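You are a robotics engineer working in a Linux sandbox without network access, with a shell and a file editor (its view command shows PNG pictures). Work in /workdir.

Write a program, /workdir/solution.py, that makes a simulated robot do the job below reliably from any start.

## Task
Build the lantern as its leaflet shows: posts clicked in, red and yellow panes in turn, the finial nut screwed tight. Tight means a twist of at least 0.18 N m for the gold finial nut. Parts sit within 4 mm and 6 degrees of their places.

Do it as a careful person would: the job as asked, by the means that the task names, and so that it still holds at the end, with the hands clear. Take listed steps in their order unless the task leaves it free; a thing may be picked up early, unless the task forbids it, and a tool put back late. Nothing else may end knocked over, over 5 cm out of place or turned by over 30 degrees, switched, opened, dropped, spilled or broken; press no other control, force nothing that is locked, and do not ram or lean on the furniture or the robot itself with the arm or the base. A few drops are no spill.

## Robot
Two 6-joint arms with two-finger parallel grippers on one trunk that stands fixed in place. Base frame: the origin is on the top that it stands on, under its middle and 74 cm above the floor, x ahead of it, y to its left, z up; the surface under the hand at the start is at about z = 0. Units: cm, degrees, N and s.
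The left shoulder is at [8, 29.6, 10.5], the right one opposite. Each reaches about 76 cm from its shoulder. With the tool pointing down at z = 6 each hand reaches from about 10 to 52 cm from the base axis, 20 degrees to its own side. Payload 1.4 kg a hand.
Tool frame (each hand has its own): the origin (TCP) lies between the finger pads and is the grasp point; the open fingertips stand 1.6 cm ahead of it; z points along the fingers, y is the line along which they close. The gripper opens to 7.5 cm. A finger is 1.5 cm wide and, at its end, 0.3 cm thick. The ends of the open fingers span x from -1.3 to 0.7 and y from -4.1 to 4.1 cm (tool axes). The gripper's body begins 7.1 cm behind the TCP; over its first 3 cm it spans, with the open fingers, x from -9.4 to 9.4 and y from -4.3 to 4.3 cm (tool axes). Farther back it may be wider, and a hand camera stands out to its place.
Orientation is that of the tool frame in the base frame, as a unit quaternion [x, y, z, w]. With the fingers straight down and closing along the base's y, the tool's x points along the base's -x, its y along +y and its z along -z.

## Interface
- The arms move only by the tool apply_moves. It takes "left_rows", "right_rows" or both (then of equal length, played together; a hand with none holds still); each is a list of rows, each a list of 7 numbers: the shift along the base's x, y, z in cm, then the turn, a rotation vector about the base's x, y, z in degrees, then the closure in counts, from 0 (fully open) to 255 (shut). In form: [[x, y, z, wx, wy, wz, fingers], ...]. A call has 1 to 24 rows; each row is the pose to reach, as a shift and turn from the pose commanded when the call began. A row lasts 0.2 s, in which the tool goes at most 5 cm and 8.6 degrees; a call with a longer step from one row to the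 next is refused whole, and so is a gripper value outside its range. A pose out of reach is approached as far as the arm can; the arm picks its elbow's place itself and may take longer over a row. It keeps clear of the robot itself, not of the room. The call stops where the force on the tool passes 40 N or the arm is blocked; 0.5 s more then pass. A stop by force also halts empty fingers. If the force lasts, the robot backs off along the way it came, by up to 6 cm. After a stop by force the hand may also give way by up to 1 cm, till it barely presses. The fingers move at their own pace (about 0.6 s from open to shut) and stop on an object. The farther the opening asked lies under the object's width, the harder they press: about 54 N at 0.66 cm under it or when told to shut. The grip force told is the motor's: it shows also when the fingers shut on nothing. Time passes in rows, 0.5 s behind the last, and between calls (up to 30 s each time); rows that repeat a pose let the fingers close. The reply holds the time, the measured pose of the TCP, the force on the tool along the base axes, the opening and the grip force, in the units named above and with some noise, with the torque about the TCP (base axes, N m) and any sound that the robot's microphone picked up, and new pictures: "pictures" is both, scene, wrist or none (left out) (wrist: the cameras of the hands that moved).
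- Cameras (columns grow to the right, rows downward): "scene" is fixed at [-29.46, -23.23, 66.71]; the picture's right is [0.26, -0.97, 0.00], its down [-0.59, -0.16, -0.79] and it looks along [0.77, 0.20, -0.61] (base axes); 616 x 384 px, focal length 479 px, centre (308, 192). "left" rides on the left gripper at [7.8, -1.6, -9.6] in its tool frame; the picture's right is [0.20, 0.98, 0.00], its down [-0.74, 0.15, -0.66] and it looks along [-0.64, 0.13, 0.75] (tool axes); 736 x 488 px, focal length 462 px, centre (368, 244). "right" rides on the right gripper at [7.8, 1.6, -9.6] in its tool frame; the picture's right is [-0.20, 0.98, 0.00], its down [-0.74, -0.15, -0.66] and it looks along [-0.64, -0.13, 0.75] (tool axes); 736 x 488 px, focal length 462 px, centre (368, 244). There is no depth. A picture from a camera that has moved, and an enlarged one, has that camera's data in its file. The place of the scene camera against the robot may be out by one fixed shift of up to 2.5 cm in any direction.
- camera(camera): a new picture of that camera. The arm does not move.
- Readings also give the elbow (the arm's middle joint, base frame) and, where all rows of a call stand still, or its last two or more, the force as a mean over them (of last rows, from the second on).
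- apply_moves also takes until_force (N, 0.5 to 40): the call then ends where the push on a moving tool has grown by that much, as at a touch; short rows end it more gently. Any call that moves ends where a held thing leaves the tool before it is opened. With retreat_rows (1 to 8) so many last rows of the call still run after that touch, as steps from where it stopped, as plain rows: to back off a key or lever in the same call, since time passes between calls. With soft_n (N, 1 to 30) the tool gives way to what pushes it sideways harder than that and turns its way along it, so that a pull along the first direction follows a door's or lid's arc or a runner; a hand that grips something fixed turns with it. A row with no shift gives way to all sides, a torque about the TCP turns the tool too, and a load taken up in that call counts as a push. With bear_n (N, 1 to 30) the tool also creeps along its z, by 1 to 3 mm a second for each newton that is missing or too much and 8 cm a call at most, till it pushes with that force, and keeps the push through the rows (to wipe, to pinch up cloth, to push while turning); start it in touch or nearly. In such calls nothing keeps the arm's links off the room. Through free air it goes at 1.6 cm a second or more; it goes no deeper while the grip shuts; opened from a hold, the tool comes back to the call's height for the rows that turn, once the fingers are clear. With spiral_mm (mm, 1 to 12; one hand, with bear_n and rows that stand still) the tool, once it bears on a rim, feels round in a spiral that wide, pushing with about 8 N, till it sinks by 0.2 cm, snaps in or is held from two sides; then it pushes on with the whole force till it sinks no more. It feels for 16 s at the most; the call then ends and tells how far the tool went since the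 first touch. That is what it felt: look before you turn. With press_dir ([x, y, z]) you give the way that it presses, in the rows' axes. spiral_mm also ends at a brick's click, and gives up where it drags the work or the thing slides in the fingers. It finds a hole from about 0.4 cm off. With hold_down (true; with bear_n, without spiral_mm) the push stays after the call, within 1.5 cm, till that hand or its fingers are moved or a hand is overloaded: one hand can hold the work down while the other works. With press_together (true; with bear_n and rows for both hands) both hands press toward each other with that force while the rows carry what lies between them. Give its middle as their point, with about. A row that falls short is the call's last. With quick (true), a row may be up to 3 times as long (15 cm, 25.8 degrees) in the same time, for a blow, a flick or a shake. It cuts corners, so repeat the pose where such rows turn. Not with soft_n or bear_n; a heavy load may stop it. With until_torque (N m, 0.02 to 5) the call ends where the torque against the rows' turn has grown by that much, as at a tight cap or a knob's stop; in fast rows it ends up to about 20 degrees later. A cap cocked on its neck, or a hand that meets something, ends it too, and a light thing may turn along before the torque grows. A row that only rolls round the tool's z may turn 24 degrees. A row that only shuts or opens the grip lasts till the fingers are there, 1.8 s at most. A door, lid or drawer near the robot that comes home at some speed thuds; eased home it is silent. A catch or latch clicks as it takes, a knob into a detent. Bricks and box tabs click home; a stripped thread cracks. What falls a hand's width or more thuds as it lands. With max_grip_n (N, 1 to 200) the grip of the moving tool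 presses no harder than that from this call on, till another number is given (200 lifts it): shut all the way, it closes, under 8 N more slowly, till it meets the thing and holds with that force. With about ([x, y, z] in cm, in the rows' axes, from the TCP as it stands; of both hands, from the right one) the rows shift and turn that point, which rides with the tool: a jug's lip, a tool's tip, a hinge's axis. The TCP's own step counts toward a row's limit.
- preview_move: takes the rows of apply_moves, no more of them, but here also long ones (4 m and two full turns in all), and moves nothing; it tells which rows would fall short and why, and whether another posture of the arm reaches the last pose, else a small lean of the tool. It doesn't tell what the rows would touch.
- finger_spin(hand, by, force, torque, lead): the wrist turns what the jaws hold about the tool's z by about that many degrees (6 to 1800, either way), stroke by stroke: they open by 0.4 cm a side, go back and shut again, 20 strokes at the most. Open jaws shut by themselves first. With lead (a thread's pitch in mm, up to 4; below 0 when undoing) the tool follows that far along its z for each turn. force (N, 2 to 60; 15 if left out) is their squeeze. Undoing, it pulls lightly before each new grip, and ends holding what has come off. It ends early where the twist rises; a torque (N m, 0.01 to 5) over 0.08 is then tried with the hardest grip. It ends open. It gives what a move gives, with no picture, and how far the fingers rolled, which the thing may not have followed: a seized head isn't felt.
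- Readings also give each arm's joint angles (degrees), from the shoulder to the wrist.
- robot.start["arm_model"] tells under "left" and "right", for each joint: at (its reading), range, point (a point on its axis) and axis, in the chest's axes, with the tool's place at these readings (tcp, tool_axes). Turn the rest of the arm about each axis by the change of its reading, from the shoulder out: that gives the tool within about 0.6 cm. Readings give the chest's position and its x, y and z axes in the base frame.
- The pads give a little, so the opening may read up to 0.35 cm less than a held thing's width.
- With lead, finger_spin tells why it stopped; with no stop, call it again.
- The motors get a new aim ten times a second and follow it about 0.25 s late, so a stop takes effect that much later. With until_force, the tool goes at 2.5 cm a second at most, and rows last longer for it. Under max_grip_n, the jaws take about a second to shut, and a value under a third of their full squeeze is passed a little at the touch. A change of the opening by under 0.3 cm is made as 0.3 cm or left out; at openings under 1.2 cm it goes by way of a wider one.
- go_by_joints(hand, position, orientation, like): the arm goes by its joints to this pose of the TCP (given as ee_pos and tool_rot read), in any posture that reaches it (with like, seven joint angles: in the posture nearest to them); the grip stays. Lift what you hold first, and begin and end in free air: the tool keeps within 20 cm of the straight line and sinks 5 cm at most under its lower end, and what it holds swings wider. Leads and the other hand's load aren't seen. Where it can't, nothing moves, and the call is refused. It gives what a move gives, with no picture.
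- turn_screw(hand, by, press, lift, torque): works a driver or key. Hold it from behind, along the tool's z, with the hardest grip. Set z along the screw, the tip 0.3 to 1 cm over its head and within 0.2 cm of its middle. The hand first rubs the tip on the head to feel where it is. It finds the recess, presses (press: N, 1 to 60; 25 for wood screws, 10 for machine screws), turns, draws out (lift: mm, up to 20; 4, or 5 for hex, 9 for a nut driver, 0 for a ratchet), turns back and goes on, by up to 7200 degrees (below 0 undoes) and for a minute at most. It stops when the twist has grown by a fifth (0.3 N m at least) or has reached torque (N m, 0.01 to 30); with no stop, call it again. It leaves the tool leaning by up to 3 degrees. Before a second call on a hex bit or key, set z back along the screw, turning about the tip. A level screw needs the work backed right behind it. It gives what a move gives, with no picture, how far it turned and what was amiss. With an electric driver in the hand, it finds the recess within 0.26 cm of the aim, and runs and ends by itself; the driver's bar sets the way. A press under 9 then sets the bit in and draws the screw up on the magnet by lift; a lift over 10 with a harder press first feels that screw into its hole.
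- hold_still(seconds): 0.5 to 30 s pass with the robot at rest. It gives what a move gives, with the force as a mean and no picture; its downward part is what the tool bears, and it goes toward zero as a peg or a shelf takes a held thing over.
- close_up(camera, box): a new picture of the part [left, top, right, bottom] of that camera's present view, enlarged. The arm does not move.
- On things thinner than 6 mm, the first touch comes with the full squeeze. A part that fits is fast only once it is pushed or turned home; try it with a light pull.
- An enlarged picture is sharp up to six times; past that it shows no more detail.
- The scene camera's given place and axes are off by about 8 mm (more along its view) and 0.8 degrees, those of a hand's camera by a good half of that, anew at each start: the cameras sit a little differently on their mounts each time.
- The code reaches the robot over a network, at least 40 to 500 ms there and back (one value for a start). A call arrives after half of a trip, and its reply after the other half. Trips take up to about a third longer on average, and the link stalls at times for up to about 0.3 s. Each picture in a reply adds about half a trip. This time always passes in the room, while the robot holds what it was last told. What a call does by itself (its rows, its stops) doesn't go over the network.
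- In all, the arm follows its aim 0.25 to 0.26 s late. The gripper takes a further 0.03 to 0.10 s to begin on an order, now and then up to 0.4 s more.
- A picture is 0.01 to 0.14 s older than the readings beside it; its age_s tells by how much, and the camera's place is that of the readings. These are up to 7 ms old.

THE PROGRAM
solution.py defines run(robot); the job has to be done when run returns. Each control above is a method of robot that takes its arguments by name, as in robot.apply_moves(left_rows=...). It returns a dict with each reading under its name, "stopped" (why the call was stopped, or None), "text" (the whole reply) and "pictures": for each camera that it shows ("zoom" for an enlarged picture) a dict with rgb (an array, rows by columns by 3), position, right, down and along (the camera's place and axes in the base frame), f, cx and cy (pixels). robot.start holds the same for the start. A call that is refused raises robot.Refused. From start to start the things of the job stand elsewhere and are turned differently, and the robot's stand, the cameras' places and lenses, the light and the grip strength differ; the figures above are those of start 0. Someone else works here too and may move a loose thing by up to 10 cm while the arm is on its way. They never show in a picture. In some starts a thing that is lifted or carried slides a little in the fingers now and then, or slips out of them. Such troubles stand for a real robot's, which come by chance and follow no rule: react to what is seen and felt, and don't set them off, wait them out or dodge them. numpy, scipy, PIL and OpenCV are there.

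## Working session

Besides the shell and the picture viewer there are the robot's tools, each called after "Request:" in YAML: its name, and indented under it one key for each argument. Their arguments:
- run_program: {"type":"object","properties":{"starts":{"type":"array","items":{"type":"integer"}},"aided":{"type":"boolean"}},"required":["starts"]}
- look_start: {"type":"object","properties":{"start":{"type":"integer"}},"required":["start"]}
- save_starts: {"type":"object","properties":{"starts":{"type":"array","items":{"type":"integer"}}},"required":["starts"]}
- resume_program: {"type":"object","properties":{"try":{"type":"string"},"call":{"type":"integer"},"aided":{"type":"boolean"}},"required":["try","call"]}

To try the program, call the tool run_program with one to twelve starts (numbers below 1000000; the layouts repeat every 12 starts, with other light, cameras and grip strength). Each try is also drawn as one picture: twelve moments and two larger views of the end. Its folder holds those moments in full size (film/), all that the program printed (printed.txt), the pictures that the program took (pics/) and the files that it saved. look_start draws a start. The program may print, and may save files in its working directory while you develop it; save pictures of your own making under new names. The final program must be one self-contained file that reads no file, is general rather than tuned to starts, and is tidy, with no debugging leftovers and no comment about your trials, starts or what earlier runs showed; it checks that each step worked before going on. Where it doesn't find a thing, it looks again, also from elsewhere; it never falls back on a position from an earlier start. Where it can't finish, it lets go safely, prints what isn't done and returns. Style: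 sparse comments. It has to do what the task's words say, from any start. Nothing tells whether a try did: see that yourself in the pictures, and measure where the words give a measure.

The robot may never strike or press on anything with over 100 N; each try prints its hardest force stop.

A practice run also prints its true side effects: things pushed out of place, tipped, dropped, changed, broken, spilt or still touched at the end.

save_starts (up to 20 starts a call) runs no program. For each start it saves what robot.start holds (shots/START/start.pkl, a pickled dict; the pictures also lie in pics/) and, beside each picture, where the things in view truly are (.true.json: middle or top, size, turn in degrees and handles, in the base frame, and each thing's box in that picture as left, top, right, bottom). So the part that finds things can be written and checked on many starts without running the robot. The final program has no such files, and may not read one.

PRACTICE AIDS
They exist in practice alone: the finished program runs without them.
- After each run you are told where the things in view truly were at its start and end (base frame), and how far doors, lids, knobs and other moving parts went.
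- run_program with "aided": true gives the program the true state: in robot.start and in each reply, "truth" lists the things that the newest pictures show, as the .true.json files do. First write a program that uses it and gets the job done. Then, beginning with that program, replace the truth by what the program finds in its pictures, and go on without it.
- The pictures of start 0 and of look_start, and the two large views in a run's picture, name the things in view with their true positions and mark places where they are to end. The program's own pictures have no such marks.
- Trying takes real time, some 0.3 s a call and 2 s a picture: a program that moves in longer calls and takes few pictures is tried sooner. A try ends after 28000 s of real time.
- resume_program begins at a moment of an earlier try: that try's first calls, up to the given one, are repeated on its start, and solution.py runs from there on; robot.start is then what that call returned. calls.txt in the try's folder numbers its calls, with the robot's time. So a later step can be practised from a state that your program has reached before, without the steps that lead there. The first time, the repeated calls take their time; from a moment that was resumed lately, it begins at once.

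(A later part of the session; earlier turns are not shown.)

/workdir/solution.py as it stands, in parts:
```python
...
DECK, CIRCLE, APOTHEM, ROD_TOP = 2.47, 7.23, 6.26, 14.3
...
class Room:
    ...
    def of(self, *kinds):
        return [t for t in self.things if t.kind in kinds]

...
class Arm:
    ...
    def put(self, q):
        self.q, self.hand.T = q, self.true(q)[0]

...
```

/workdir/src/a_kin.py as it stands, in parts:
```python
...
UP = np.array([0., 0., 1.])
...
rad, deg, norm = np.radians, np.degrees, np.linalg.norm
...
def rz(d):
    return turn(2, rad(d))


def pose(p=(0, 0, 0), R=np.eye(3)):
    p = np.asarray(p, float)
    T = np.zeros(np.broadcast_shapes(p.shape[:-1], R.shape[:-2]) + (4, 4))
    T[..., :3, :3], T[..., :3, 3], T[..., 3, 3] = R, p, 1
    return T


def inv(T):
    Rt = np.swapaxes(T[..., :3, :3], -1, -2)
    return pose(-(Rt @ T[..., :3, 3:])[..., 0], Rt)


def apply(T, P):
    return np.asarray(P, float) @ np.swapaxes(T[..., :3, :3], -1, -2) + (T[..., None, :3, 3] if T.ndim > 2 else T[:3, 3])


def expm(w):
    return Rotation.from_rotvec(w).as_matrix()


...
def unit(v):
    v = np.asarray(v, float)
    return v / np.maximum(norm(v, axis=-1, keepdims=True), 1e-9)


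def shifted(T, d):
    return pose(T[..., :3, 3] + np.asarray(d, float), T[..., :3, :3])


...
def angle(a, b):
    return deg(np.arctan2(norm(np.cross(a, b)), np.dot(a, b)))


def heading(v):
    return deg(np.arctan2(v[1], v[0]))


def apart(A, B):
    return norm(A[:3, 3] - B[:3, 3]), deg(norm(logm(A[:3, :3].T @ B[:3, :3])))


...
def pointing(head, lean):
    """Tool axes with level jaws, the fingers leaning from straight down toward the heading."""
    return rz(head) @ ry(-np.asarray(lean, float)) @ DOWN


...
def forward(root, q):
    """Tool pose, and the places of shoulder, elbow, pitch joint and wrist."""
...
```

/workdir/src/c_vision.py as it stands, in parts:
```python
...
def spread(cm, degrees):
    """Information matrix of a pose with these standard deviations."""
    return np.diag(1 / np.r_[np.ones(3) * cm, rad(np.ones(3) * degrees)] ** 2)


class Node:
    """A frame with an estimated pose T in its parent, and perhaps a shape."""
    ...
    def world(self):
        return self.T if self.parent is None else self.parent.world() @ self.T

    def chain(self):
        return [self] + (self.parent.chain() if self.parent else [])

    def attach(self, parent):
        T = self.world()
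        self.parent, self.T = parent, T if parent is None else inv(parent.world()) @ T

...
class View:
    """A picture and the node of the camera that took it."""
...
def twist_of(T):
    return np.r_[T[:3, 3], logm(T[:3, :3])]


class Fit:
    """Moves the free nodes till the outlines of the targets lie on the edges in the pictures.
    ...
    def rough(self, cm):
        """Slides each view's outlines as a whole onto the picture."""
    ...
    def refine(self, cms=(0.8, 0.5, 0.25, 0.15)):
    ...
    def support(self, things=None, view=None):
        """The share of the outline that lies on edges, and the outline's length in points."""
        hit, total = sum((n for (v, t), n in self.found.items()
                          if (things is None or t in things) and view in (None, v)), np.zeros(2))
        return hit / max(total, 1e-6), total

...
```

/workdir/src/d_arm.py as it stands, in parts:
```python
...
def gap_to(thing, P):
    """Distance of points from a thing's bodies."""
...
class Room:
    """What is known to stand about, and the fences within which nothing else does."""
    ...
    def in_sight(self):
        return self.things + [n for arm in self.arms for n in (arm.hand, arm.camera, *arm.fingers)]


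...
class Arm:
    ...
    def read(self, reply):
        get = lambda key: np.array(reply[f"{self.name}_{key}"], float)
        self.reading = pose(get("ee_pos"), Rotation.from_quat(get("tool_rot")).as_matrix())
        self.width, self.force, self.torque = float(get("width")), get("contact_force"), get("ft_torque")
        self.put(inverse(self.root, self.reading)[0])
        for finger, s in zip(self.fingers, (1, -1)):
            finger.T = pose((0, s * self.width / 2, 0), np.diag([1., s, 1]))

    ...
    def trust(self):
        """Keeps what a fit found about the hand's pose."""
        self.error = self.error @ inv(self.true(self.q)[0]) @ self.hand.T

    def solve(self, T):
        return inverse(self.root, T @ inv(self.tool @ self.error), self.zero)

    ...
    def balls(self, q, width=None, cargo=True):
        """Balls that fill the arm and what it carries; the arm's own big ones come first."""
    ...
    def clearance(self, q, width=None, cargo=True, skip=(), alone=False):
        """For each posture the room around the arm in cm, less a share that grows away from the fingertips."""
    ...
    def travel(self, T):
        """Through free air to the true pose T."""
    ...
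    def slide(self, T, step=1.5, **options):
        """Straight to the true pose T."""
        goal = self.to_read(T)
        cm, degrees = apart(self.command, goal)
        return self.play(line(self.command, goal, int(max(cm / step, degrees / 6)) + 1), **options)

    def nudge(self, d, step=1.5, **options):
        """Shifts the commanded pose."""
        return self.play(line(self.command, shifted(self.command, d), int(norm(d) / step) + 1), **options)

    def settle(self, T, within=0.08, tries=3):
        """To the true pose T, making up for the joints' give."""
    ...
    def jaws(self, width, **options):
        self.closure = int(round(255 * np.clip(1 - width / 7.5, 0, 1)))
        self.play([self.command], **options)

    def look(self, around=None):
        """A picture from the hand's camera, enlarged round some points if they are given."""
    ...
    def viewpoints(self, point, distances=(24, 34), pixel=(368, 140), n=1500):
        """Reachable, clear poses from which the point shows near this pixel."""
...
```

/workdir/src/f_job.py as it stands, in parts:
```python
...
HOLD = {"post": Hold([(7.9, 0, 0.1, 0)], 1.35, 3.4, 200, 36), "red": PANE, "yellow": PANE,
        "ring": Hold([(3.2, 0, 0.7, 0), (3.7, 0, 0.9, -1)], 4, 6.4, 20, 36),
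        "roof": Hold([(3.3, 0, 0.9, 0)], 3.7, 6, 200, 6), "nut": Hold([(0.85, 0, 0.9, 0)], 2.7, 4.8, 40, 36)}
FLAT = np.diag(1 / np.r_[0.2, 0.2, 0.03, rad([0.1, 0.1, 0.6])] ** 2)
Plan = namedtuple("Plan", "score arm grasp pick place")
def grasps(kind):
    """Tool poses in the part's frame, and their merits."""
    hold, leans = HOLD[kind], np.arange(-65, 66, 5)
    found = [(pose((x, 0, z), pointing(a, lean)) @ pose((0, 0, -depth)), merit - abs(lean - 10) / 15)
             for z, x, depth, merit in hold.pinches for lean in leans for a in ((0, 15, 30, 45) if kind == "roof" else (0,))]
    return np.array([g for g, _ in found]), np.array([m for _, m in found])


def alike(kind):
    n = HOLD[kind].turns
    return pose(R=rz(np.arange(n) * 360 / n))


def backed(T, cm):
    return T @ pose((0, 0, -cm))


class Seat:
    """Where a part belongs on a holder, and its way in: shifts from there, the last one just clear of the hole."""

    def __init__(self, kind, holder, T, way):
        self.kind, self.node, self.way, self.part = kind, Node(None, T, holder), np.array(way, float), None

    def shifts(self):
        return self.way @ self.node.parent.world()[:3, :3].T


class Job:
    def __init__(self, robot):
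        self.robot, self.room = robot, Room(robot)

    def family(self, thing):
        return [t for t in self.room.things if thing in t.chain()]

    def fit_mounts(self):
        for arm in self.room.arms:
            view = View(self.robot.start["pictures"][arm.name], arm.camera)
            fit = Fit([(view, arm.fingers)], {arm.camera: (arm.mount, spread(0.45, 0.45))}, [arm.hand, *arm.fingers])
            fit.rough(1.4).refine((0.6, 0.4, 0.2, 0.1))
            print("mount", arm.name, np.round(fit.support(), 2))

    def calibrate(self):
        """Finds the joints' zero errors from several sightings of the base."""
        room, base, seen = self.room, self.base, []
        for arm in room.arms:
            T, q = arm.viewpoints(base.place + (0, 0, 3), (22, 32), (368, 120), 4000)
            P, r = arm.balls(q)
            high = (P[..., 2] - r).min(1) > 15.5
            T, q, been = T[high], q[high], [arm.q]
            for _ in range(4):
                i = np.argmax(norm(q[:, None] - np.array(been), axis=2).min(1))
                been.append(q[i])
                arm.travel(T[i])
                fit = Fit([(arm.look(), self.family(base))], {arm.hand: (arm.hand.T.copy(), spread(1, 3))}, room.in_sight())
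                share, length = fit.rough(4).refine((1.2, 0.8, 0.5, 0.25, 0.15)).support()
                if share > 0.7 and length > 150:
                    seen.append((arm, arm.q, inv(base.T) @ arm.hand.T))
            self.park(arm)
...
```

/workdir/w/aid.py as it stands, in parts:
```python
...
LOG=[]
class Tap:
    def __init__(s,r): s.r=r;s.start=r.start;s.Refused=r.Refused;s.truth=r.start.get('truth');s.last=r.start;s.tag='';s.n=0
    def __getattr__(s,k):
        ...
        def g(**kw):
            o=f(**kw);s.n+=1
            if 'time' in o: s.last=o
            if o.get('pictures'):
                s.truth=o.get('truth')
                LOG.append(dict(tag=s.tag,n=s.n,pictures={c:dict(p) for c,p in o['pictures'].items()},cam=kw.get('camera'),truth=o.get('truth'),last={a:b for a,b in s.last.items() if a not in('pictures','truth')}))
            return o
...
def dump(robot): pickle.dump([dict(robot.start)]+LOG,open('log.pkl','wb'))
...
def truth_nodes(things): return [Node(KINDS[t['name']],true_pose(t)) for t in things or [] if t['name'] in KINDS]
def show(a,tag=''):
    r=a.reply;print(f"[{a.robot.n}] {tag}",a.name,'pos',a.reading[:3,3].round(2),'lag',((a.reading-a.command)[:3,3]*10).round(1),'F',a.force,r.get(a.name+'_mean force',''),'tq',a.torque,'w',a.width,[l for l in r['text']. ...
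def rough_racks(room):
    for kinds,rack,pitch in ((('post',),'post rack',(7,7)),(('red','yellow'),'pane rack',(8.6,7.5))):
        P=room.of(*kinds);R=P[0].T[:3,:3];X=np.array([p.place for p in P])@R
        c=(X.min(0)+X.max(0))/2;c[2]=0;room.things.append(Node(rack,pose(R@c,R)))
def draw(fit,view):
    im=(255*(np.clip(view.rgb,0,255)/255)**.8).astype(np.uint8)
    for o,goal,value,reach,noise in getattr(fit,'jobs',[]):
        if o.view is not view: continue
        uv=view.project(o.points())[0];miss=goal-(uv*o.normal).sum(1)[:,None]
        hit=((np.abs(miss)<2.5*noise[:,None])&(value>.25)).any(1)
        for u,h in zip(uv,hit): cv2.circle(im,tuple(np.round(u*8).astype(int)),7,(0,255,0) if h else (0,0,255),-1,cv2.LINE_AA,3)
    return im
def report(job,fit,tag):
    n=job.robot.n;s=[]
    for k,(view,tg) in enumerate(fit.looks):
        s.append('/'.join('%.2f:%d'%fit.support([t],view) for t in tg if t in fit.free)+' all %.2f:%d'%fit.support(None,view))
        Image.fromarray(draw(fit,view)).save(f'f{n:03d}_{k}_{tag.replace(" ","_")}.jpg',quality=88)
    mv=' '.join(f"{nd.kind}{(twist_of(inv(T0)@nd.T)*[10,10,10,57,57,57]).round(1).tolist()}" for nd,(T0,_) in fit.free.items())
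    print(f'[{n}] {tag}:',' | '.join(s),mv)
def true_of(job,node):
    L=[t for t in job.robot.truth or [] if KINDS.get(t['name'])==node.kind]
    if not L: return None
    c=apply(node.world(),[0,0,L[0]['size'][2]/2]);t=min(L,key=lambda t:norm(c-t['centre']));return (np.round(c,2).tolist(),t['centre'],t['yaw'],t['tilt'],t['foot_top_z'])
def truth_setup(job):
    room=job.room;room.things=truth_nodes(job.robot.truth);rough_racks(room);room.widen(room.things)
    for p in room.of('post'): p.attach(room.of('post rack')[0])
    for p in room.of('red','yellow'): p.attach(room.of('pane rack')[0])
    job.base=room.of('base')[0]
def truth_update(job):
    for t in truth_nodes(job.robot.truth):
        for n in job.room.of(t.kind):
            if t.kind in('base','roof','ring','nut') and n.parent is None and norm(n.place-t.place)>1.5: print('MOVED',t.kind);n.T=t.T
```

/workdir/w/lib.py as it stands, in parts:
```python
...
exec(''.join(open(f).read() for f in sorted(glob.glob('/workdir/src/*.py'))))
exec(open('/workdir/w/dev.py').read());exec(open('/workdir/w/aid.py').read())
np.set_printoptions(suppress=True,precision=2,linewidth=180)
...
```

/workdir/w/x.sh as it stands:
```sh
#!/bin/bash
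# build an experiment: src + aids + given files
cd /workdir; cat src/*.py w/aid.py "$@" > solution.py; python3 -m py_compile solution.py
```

```bash
cd /workdir
python3 - <<'E'
s=open('/workdir/src/f_job.py').read()
head=s[:s.index('class Seat:')]
body='''class Seat:
    """Where a part belongs on a holder, and its way in: shifts from there, the last one just clear of the mouth."""

    def __init__(self, kind, holder, T, way, mouth):
        self.kind, self.holder, self.node = kind, holder, Node(None, T, holder)
        self.way, self.mouth, self.part = np.array(way, float), mouth, None

    def shifts(self):
        return self.way @ self.node.parent.world()[:3, :3].T


def lantern_seats(base):
    """The places of the parts, in the order of the leaflet."""
    seats = [Seat("ring", base, pose((0, 0, DECK)), [(0, 0, 13.5), (0, 0, 12.2)], ROD_TOP - DECK)]
    seats += [Seat("post", base, pose(R=rz(a)) @ pose((CIRCLE, 0, DECK - 1.2)), [(0, 0, 3.2), (0, 0, 1.6)], 1.2)
              for a in range(0, 360, 60)]
    for kind, first in (("red", 30), ("yellow", 90)):
        seats += [Seat(kind, base, pose(R=rz(a)) @ pose((APOTHEM, 0, DECK - 1.2), rz(90)),
                       [rz(a) @ (2.6, 0, 2.2), (0, 0, 2), (0, 0, 1.6)], 1.2) for a in range(first, 360, 120)]
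    seats.append(Seat("roof", base, pose((0, 0, 10)), [(0, 0, 6.2), (0, 0, 4.8)], 4.3))
    return seats


class Job:
    def __init__(self, robot):
        self.robot, self.room = robot, Room(robot)

    def family(self, thing):
        return [t for t in self.room.things if thing in t.chain()]

    def fit_mounts(self):
        for arm in self.room.arms:
            view = View(self.robot.start["pictures"][arm.name], arm.camera)
            fit = Fit([(view, arm.fingers)], {arm.camera: (arm.mount, spread(0.45, 0.45))}, [arm.hand, *arm.fingers])
            fit.rough(1.4).refine((0.6, 0.4, 0.2, 0.1))
            print("mount", arm.name, np.round(fit.support(), 2))  #D

    def calibrate(self):
        """Finds the joints' zero errors from several sightings of the base."""
        room, base, seen = self.room, self.base, []
        for arm in room.arms:
            T, q = arm.viewpoints(base.place + (0, 0, 3), (22, 32), (368, 120), 4000)
            P, r = arm.balls(q)
            high = (P[..., 2] - r).min(1) > 15.5
            T, q, been = T[high], q[high], [arm.q]
            for _ in range(4):
                i = np.argmax(norm(q[:, None] - np.array(been), axis=2).min(1))
                been.append(q[i])
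                arm.travel(T[i])
                fit = Fit([(arm.look(), self.family(base))], {arm.hand: (arm.hand.T.copy(), spread(1, 3))}, room.in_sight())
                share, length = fit.rough(4).refine((1.2, 0.8, 0.5, 0.25, 0.15)).support()
                if share > 0.7 and length > 150:
                    seen.append((arm, arm.q, inv(base.T) @ arm.hand.T))
            self.park(arm)

        def misses(x):
            T, out = pose((x[0], x[1], 0), rz(x[2])), [x[3:] / np.tile(np.repeat([rad(1.5), 0.1, rad(0.4)], (6, 3, 3)), 2)]
            for arm, q, relative in seen:
                y = x[3:].reshape(2, 12)[room.arms.index(arm)]
                model = forward(arm.root, q + y[:6])[0] @ pose(y[6:9], expm(y[9:]))
                out.append(twist_of(inv(model) @ T @ relative) / np.repeat([0.1, rad(0.2)], 3))
            return np.concatenate(out)

        found = least_squares(misses, np.r_[base.place[:2], heading(base.T[:3, 0]), np.zeros(24)], x_scale="jac")
        print("calib", len(seen), np.round(np.sqrt(np.mean(found.fun[24:] ** 2)), 2), (found.x[:2] - base.place[:2]).round(2))  #D
        base.T = pose((*found.x[:2], 0), rz(found.x[2]))
        for arm, y in zip(room.arms, found.x[3:].reshape(2, 12)):
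            arm.zero, arm.tool, arm.error = y[:6], pose(y[6:9], expm(y[9:])), np.eye(4)
            arm.put(arm.q)

    def parking(self, arm):
        return pose((27, 0.93 * arm.root[1], 27), pointing(0, 32))

    def park(self, arm):
        if apart(arm.hand.T, self.parking(arm))[0] > 3:
            if not arm.held and arm.width > 1:
                arm.travel(self.parking(arm))
                arm.jaws(0)
            else:
                arm.travel(self.parking(arm))

    def fix(self, arms, anchor, part=None, around=None, loose=1):
        """Looks with these hands and refines their poses, the anchor's and that of a part in a hand."""
        targets = self.family(anchor) + ([part] if part else [])
        free = {arm.hand: (arm.hand.T.copy(), spread(0.25 * loose, 0.4 * loose)) for arm in arms}
        free[anchor] = (anchor.T.copy(), FLAT)
        if part:
            A = np.kron(np.eye(2), part.T[:3, :3])
            free[part] = (part.T.copy(), A.T @ spread([0.2, 0.04, 0.2], [0.7, 2, 0.7]) @ A)
        fit = Fit([(arm.look(around), targets) for arm in arms], free, self.room.in_sight())
        keep(self, fit)  #D
        fit.refine()
        for arm in arms:
            arm.trust()
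        return fit

    def ease(self, arm, kind, T, shifts, skip):
        """For tool poses T that hold the part, how easy it is to come, hold and leave; -inf where it can't."""
        hold = HOLD[kind]
        stages = [(T, hold.opening, 0), (backed(T, 2.5), hold.opening, 0.3), (backed(T, 5), hold.opening, 0.5)]
        stages += [(shifted(T, d), hold.width, 0) for d in shifts]
        solved = [arm.solve(S) for S, _, _ in stages]
        room = np.min([r for _, r in solved], 0)
        ok = np.nonzero((room > 3) & (np.abs(solved[0][0][..., 4]) < 1.25))
        gap = np.full(len(ok[0]), 1.2)
        for k, ((q, _), (_, width, more)) in enumerate(zip(solved, stages)):
            live = gap > 0
            if live.any():
                gap[live] = np.minimum(gap[live], arm.clearance(q[ok][live], width, False, skip, alone=k != 2) - more)
        score = np.full(room.shape, -np.inf)
        score[ok] = np.where(gap > 0.1, 3 * gap + np.minimum(room[ok], 12) / 4 - np.abs(solved[0][0][ok][:, 4]), -np.inf)
        return score

    def plan(self, part, seat):
        """The best arm and grasp to take the part from where it is to the seat."""
        (G, merit), S, best = grasps(part.kind), alike(part.kind), None
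        for arm in self.room.arms:
            other = self.room.other(arm)
            here = other.q
            other.put(other.solve(self.parking(other))[0])
            pick, place = (node.world() @ S[None] @ G[:, None] for node in (part, seat.node))
            a = self.ease(arm, part.kind, pick, [(0, 0, 1.5), (0, 0, 3)], [part])
            i = np.flatnonzero(a.max(1) > -np.inf)
            if len(i):
                b = self.ease(arm, part.kind, place[i], seat.shifts(), [part])
                score = merit[i] + a[i].max(1) + b.max(1)
                k = np.argmax(score)
                if score[k] > (best.score if best else -np.inf):
                    best = Plan(score[k], arm, G[i[k]], pick[i[k], np.argmax(a[i[k]])], place[i[k], np.argmax(b[k])])
            other.put(here)
        return best

    def watch(self, arm, points, poses):
        """Sets the other hand where its camera sees the points while this one works at the poses."""
        other, here = self.room.other(arm), arm.q
        T, q = other.viewpoints(points.mean(0), (22, 38), (368, 110), 3000)
        T, q = np.r_[other.hand.T[None], T], np.r_[other.q[None], q]
        gap = np.full(len(q), 9.)
        for posture in arm.solve(np.array(poses))[0]:
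            arm.put(posture)
            gap = np.minimum(gap, other.clearance(q))
        B, r = arm.balls(arm.q[None], cargo=False)
        across = arm.hand.T[:3, 1]
        arm.put(here)
        camera = T @ other.camera.T
        C = apply(inv(camera), points)
        uv = other.lens[:2] + other.lens[2] * C[..., :2] / np.maximum(C[..., 2:], 1)
        shown = (uv > 20).all(2) & (uv[..., 0] < 710) & (uv[..., 1] < 170 + np.abs(uv[..., 0] - 380))
        sight = points + unit(camera[:, None, :3, 3] - points)[:, None] * np.arange(1, 22, 0.7)[:, None, None]
        for k in range(len(q)):
            shown[k] &= (norm(sight[k, ..., None, :] - B[0], axis=-1) > r + 0.2).all((0, 2))
        for thing in self.room.things:
            if arm.hand not in thing.chain():
                shown &= (gap_to(thing, sight) > 0.05).all(1)
        way = unit(points.mean(0) - camera[:, :3, 3])
        P, s = other.balls(q)
        score = (8 * shown.mean(1) + 4 * np.abs(way @ across) - norm(C.mean(1), axis=1) / 12 - 2 * np.abs(way[:, 2] + 0.6)
                 + np.minimum(gap, 4) / 2 + np.minimum((P[..., 2] - s).min(1), 16) / 5)
        score[0] += 0.5
        score[gap < 1.5] = -np.inf
        i = np.argmax(score)
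        print("  watch", i, len(q), shown[i].mean().round(2), gap[i].round(1), score[i].round(1), way[i].round(2), abs(way[i] @ across).round(2))  #D
        if score[i] == -np.inf:
            self.park(other)
        elif i:
            other.travel(T[i])

    def take(self, part, plan):
        arm, hold = plan.arm, HOLD[part.kind]
        anchor, grasp = part.chain()[-1], inv(part.world()) @ plan.pick
        self.park(self.room.other(arm))
        arm.jaws(hold.opening)
        arm.travel(backed(plan.pick, 5))
        fit = self.fix([arm], anchor, loose=1.5)
        report(self, fit, "pre " + part.kind)  #D
        arm.slide(backed(part.world() @ grasp, 1.5))
        arm.settle(part.world() @ grasp, 0.12, 2)
        fit = self.fix([arm], anchor)
        report(self, fit, "at " + part.kind)  #D
        arm.settle(part.world() @ grasp, 0.12, 2)
        arm.jaws(0, max_grip_n=hold.grip)
        show(arm, "closed")  #D
        part.attach(arm.hand)
        part.T[1, 3] -= apply(part.T, (0, 0, hold.pinches[0][0]))[1]
        arm.held = part
        arm.nudge((0, 0, 3), 0.7)
        show(arm, "lifted")  #D

    def aim(self, arm, part, seat, place):
        """A function that gives the tool's pose with the part at a shift from its seat."""
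        step = 360 / HOLD[part.kind].turns
        spin = heading((inv(seat.node.world()) @ place @ part.T)[:3, 0])
        spin = pose(R=rz(round(spin / step) * step if step > 10 else spin))
        return lambda d=(0, 0, 0): shifted(seat.node.world() @ spin @ inv(part.T), d)

    def hover(self, arm, part, seat, place):
        goal, arms = self.aim(arm, part, seat, place), [arm, self.room.other(arm)]
        arm.travel(goal(seat.shifts()[0]))
        points = apply(seat.node.world(), np.array(SIGHTS[part.kind]) + (0, 0, seat.mouth))
        self.watch(arm, points, [backed(goal(), 5), goal(), *map(goal, seat.shifts())])
        self.robot.camera(camera="scene"); truth_update(self)  #D
        fit = self.fix(arms, seat.holder, part, loose=1.5)
        report(self, fit, "over " + part.kind)  #D
        arm.settle(goal(seat.shifts()[0]), 0.15, 2)
        for d in seat.shifts()[1:]:
            arm.slide(goal(d), 0.8)
        for _ in range(4):
            arm.settle(goal(seat.shifts()[-1]))
            fit = self.fix(arms, seat.holder, part)
            report(self, fit, "hover " + part.kind)  #D
            miss = (goal(seat.shifts()[-1]) @ part.T)[:3, 3] - part.place
            print("  miss", miss.round(2), "tilt", angle(part.axis, UP).round(1), true_of(self, part))  #D
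            if norm(miss[:2]) < 0.1:
                break
        return goal
'''
head=head.replace('''FLAT = np.diag''','''SIGHTS = {"post": [(0, 0, 0.2), (0, 0, 0.9), (0, 0, 2), (0, 0, 5)], "ring": [(0, 0, -6), (0, 0, -0.5), (0, 0, 0.5), (0, 0, 2)],
          "red": [(x, 0, z) for x in (-2.2, 2.2) for z in (0.3, 1, 4)], "roof": [(0, 0, -4), (0, 0, -2), (0, 0, 3)]}
SIGHTS["yellow"] = SIGHTS["red"]
FLAT = np.diag''')
open('/workdir/src/f_job.py','w').write(head+body)
a=open('/workdir/w/aid.py').read()
a=a.replace("s.n=0\n","s.n=0;s.pics=0\n").replace("                s.truth=o.get('truth')\n                LOG","                s.truth=o.get('truth');s.pics+=1\n                if 0: LOG")
a=a.replace("def show(a,tag=''):\n    r=a.reply;","def show(a,tag=''):\n    r=a.reply;")
a=a[:a.index("def show(a")]+'''def show(a,tag=''):
    r=a.reply;print(f"  [{a.robot.n}] {tag}",a.name,'lag',((a.reading-a.command)[:3,3]*10).round(1),'F',a.force,'tq',a.torque,'w',a.width,[l[:170] for l in r['text'].split('\\n') if not l.startswith(('left_','right_','chest','time','stops so')) and 'allow a turn' not in l])
def keep(job,fit):
    import copy
    V=[v for v,_ in fit.looks];held=[(v.rgb,v.tone) for v in V]
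    for k,v in enumerate(V): v.rgb=v.tone=None
    nodes=set(n for t in list(fit.things)+[v.camera for v in V]+list(fit.free) for n in t.chain());P=[(n,n.pieces) for n in nodes]
    for n in nodes: n.pieces=None
    pickle.dump((fit,job.robot.truth),open(f'k{job.robot.n:04d}.pkl','wb'))
    for n,p in P: n.pieces=p
    for v,h in zip(V,held): v.rgb,v.tone=h
_vi=View.__init__
def _view_init(s,p,c):
    _vi(s,p,c);s.key=(np.round(p['position'],2).tolist(),float(p['f']),TAP[0].pics if TAP else 0)
View.__init__=_view_init;TAP=[]
'''+a[a.index("def rough_racks"):]
a=a.replace("def __init__(s,r): s.r=r;","def __init__(s,r): TAP[:]=[s];s.r=r;")
a=a.replace("f'f{n:03d}_","f'f{n:04d}_").replace("""    mv=' '.join(f"{nd.kind}{(twist_of(inv(T0)@nd.T)*[10,10,10,57,57,57]).round(1).tolist()}" for""","""    mv=' '.join(f"{nd.kind}({apart(T0,nd.T)[0]*10:.1f},{apart(T0,nd.T)[1]:.1f})" for""")
a=a.replace("print(f'[{n}] {tag}:'","print(f'  [{n}] {tag}:'")
a=a.replace("return (np.round(c,2).tolist(),t['centre'],t['yaw'],t['tilt'],t['foot_top_z'])","return (np.round(c-t['centre'],1).tolist(),t['centre'],t['yaw'],t['tilt'],t['foot_top_z'])")
open('/workdir/w/aid.py','w').write(a)
E
cat > w/x2.py <<'E'
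def release(job,arm,part,seat):
    arm.jaws(HOLD[part.kind].opening);show(arm,'open');arm.held=None;part.attach(job.base);arm.slide(backed(arm.hand.T,5));seat.part=part
    arms=job.room.arms
    free={a.hand:(a.hand.T.copy(),spread(.2,.4)) for a in arms};free[job.base]=(job.base.T.copy(),FLAT);free[part]=(part.T.copy(),spread(.3,3))
    fit=Fit([(a.look(),job.family(job.base)) for a in arms],free,job.room.in_sight());keep(job,fit);fit.refine();report(job,fit,'done '+part.kind)
    print('  seated',(part.place-seat.node.place).round(2),angle(part.axis,UP).round(1),true_of(job,part),true_of(job,job.base)[1:3])
    step=360/HOLD[part.kind].turns;part.T=seat.node.T@pose(R=rz(round(heading((inv(seat.node.T)@part.T)[:3,0])/step)*step))
def run(robot):
    robot=Tap(robot);job=Job(robot);room=job.room
    try:
        truth_setup(job);job.fit_mounts()
        for a in room.arms: a.jaws(0);job.park(a)
        job.calibrate()
        for seat in lantern_seats(job.base):
            plans=[(job.plan(p,seat),p) for p in room.of(seat.kind) if job.base not in p.chain()]
            if not any(x[0] for x in plans): print('NO PLAN',seat.kind);continue
            plan,part=max([x for x in plans if x[0]],key=lambda x:x[0].score);arm=plan.arm;print(seat.kind,seat.node.place.round(1),plan.score.round(1),arm.name,angle(plan.grasp[:3,2],-UP).round())
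            job.take(part,plan);goal=job.hover(arm,part,seat,plan.place)
            zs={'ring':(11.2,10,0.1),'post':(.7,.2,-.1,-.4,-.7,-1),'roof':(3.8,3,1.5,.9,.5,.1,-.3)}.get(seat.kind,(.7,.2,-.1,-.4))
            for z in zs:
                arm.slide(goal((0,0,z)),.5 if z>1 or seat.kind=='ring' else .3);show(arm,f'down {z} at {(part.place-seat.node.place).round(2)}')
                if 'snap' in arm.reply['text'] or (seat.kind!='post' and arm.force[2]>9): break
            release(job,arm,part,seat)
    except Exception: traceback.print_exc()
E
w/x.sh w/x2.py
```

```text
(no output)
```

Request:
run_program:
  starts: [7]
  aided: true

```text
start 7: the program ran to its end; ended at 57 s after 26 calls; force stops 0; side effects: none; picture: runs/011_start7/film.png
truly, at the start (base frame, cm): lantern base middle [32.0, -11.0, 7.2], turned -90.0 degrees; red lantern pane middle [36.1, -26.1, 5.1], turned -102.0 degrees; yellow lantern pane middle [34.3, -34.5, 5.1], turned -102.0 degrees; red lantern pane middle [41.7, -36.1, 5.1], turned -102.0 degrees; yellow lantern pane middle [43.5, -27.7, 5.1], turned -102.0 degrees; red lantern pane middle [50.8, -29.3, 5.1], turned -102.0 degrees; yellow lantern pane middle [49.0, -37.7, 5.1], turned -102.0 degrees; ring light middle [16.7, -4.5, 2.2], turned 152.0 degrees; lantern roof middle [50.7, -10.6, 1.9], turned -90.0 degrees; lantern post middle [29.2, 22.1, 5.3], turned -108.0 degrees; lantern post middle [27.0, 15.5, 5.3], turned -108.0 degrees; lantern post middle [35.8, 19.9, 5.3], turned -108.0 degrees; lantern post middle [33.6, 13.3, 5.3], turned -108.0 degrees; lantern post middle [42.5, 17.7, 5.3], turned -108.0 degrees; lantern post middle [40.2, 11.1, 5.3], turned -108.0 degrees; gold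 finial nut middle [54.6, 17.9, 1.3], turned -147.0 degrees
truly, at the end (base frame, cm): lantern base middle [32.0, -11.0, 7.2], turned -90.0 degrees; red lantern pane middle [36.1, -26.1, 5.1], turned -102.0 degrees; yellow lantern pane middle [34.3, -34.5, 5.1], turned -102.0 degrees; red lantern pane middle [41.7, -36.1, 5.1], turned -102.0 degrees; yellow lantern pane middle [43.5, -27.7, 5.1], turned -102.0 degrees; red lantern pane middle [50.8, -29.3, 5.1], turned -102.0 degrees; yellow lantern pane middle [49.0, -37.7, 5.1], turned -102.0 degrees; ring light middle [16.7, -4.5, 2.2], turned 152.0 degrees; lantern roof middle [50.7, -10.6, 1.9], turned -90.0 degrees; lantern post middle [29.2, 22.1, 5.3], turned -108.0 degrees; lantern post middle [27.0, 15.5, 5.3], turned -108.0 degrees; lantern post middle [35.8, 19.9, 5.3], turned -108.0 degrees; lantern post middle [33.6, 13.3, 5.3], turned -108.0 degrees; lantern post middle [42.5, 17.7, 5.3], turned -108.0 degrees; lantern post middle [40.2, 11.1, 5.3], turned -108.0 degrees; gold finial nut middle [54.6, 17.9, 1.3], turned -147.0 degrees
mount left [  0.89 203.92]
mount right [  0.6  202.66]
calib 8 0.89 [-0.2   0.23]
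ring [ 31.8 -10.8   2.6] 9.3 right 25.0
Traceback (most recent call last):
  File "solution.py", line 1140, in run
    job.take(part,plan);goal=job.hover(arm,part,seat,plan.place)
    ~~~~~~~~^^^^^^^^^^^
  File "solution.py", line 1009, in take
    fit = self.fix([arm], anchor, loose=1.5)
  File "solution.py", line 926, in fix
    keep(self, fit)  #D
    ~~~~^^^^^^^^^^^
  File "solution.py", line 1084, in keep
    pickle.dump((fit,job.robot.truth),open(f'k{job.robot.n:04d}.pkl','wb'))
    ~~~~~~~~~~~^^^^^^^^^^^^^^^^^^^^^^^^^^^^^^^^^^^^^^^^^^^^^^^^^^^^^^^^^^^^
_pickle.PicklingError: Can't pickle <class '<run_path>.Fit'>: import of module '<run_path>' failed
```

```bash
cd /workdir && python3 - <<'E'
a=open('/workdir/w/aid.py').read()
i,j=a.index("def keep("),a.index("_vi=View")
a=a[:i]+'''def keep(job,fit):
    V=[v for v,_ in fit.looks];N=list(set(n for t in list(fit.things)+[v.camera for v in V]+list(fit.free)+[t for _,T in fit.looks for t in T] for n in t.chain()));I={n:i for i,n in enumerate(N)};I[None]=None
    pickle.dump(dict(nodes=[(n.kind,n.T,I[n.parent]) for n in N],looks=[(v.key,I[v.camera],[I[t] for t in T]) for v,T in fit.looks],free={I[n]:x for n,x in fit.free.items()},things=[I[t] for t in fit.things],truth=job.robot.truth),open(f'k{job.robot.n:04d}.pkl','wb'))
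import builtins
def print(*a,**k):
    if TAP and not getattr(TAP[0],'offline',0):
        with open('dbg.txt','a') as f: builtins.print(*a,file=f)
    else: builtins.print(*a,**k)
'''+a[j:]
open('/workdir/w/aid.py','w').write(a)
E
w/x.sh w/x2.py
```

```text
(no output)
```

Request:
run_program:
  starts: [7]
  aided: true

```text
start 7: the program ran to its end; ended at 517 s after 464 calls; force stops 0; side effects: none; picture: runs/012_start7/film.png
truly, at the start (base frame, cm): lantern base middle [32.0, -11.0, 7.2], turned -90.0 degrees; red lantern pane middle [36.1, -26.1, 5.1], turned -102.0 degrees; yellow lantern pane middle [34.3, -34.5, 5.1], turned -102.0 degrees; red lantern pane middle [41.7, -36.1, 5.1], turned -102.0 degrees; yellow lantern pane middle [43.5, -27.7, 5.1], turned -102.0 degrees; red lantern pane middle [50.8, -29.3, 5.1], turned -102.0 degrees; yellow lantern pane middle [49.0, -37.7, 5.1], turned -102.0 degrees; ring light middle [16.7, -4.5, 2.2], turned 152.0 degrees; lantern roof middle [50.7, -10.6, 1.9], turned -90.0 degrees; lantern post middle [29.2, 22.1, 5.3], turned -108.0 degrees; lantern post middle [27.0, 15.5, 5.3], turned -108.0 degrees; lantern post middle [35.8, 19.9, 5.3], turned -108.0 degrees; lantern post middle [33.6, 13.3, 5.3], turned -108.0 degrees; lantern post middle [42.5, 17.7, 5.3], turned -108.0 degrees; lantern post middle [40.2, 11.1, 5.3], turned -108.0 degrees; gold finial nut middle [54.6, 17.9, 1.3], turned -147.0 degrees
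truly, at the end (base frame, cm): lantern base middle [32.0, -11.0, 7.2], turned -90.0 degrees; red lantern pane middle [35.1, -5.6, 5.7], turned -30.0 degrees; yellow lantern pane middle [28.9, -5.6, 5.7], turned -150.0 degrees; red lantern pane middle [50.8, -29.3, 5.1], turned -102.0 degrees; yellow lantern pane middle [49.0, -37.7, 5.1], turned -102.0 degrees; ring light middle [32.1, -11.1, 4.8], turned 10.0 degrees; lantern roof middle [32.0, -11.0, 12.3], turned -100.0 degrees; lantern post middle [13.5, -30.6, 0.7], turned -126.0 degrees; lantern post middle [32.0, -3.8, 6.0], turned -128.0 degrees; lantern post middle [38.2, -7.4, 6.0], turned -149.0 degrees; lantern post middle [25.0, -10.2, 3.3], turned 24.0 degrees; gold finial nut middle [54.6, 17.9, 1.3], turned -147.0 degrees; post holder middle [34.7, 16.6, 1.0], turned -108.0 degrees; pane holder middle [42.6, -31.9, 1.0], turned -102.0 degrees; fork carton middle [31.0, 34.4, 2.8], turned -90.0 degrees; short gold divider middle [31.0, 38.4, 1.8], turned 0.0 degrees
(0.8,0.1) palm(2.2,0.5) base(0.8,0.3) yellow(0.8,0.3)
  miss [0.08 0.07 0.04] tilt 0.2 ([-0.3, -0.2, 0.1], [28.9, -5.6, 7.5], -150.0, 0, [2.9, 12.0])
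  [427] hover yellow: 0.56:107/0.77:64 all 0.63:572 | 0.81:102/1.00:19 all 0.65:220 palm(0.7,0.2) palm(0.5,0.2) base(0.3,0.1) yellow(0.3,0.1)
  miss [ 0.01 -0.09 -0.09] tilt 0.4 ([-0.3, -0.1, 0.1], [29.0, -5.5, 7.6], -150.0, 1, [3.0, 12.2])
  [428] down 0.7 at [-0.08 -0.09  0.84] right lag [-0.8 -0.7  1.4] F [-3.6 -4.1 -1.8] tq [-0.01  0.01  0.03] w 0.34 []
  [429] down 0.2 at [-0.11 -0.1   0.39] right lag [-0.9 -0.7  1.8] F [-1.1  0.1  1.7] tq [-0.02  0.02 -0.04] w 0.34 []
  [430] down -0.1 at [-0.07 -0.08  0.06] right lag [-0.5 -0.5  1.5] F [-1.   0.9  1.8] tq [-0.07  0.03  0.01] w 0.34 []
  [431] down -0.4 at [-0.11 -0.05 -0.26] right lag [-0.9 -0.2  1.3] F [-1.   0.1  1.5] tq [-0.06  0.02 -0.01] w 0.34 []
  [432] open right lag [-0.5 -0.3  0.8] F [-2.4 -2.  -1.4] tq [-0.01 -0.03 -0.04] w 2.42 []
  [435] done yellow: 0.67:129/1.00:31 all 0.63:267 | 0.45:99/1.00:39 all 0.63:554 palm(0.5,0.2) palm(0.7,0.2) base(0.5,0.1) yellow(0.7,0.2)
  seated [-0.09 -0.08 -0.24] 0.2 ([-0.3, -0.2, 0.1], [28.9, -5.6, 5.7], -150.0, 0, [1.1, 10.2]) ([32.0, -11.0, 7.2], -90.0)
NO PLAN yellow
roof [ 31.9 -11.1  10. ] 12.2 right 20.0
  [439] pre roof: 0.96:187 all 0.96:187 palm(2.6,0.5) roof(0.7,0.2)
  [443] at roof: 0.92:221 all 0.92:221 palm(1.8,0.1) roof(1.1,0.1)
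  [446] closed right lag [ 1.5  0.2 -0.7] F [4.6 2.6 0.9] tq [-0.03  0.    0.04] w 3.46 []
  [447] lifted right lag [ 0.8 -0.6 -0.3] F [-6.3 -2.7 -3.5] tq [ 0.04 -0.04  0.02] w 3.46 []
  watch 35 116 1.0 3.6 12.9 [ 0.32 -0.84 -0.44] 0.69
  [452] over roof: 0.00:0/0.39:207 all 0.39:207 | 0.73:43/0.50:176 all 0.61:459 palm(5.9,1.1) palm(5.5,1.1) base(0.4,0.3) roof(0.8,1.4)
  [459] hover roof: 0.00:0/0.47:204 all 0.47:204 | 0.70:33/0.57:175 all 0.63:404 palm(0.3,0.4) palm(0.6,0.2) base(0.3,0.1) roof(0.2,1.4)
  miss [-0.08  0.02 -0.08] tilt 0.2 ([-0.0, 0.3, 0.6], [32.0, -11.4, 16.1], -96.0, 2, [13.9, 18.3])
  [460] down 3.8 at [ 0.01 -0.14  4.26] right lag [-0.2 -1.4  4.7] F [ 0.2  0.2 12.8] tq [-0.06  0.03 -0.03] w 3.46 []
  [461] open right lag [-0.4 -1.3  5.4] F [-0.2  0.   0.7] tq [ 0.03  0.01 -0.01] w 5.96 []
  [464] done roof: 0.25:29/0.03:189 all 0.14:399 | 0.00:0/0.04:186 all 0.04:186 palm(1.1,0.3) palm(0.5,0.0) base(0.7,0.2) roof(0.8,0.3)
  seated [ 0.08 -0.13  4.35] 0.2 ([-0.0, -0.1, 3.9], [32.0, -11.0, 12.3], -100.0, 6, [9.3, 15.2]) ([32.0, -11.0, 7.2], -90.0)
```

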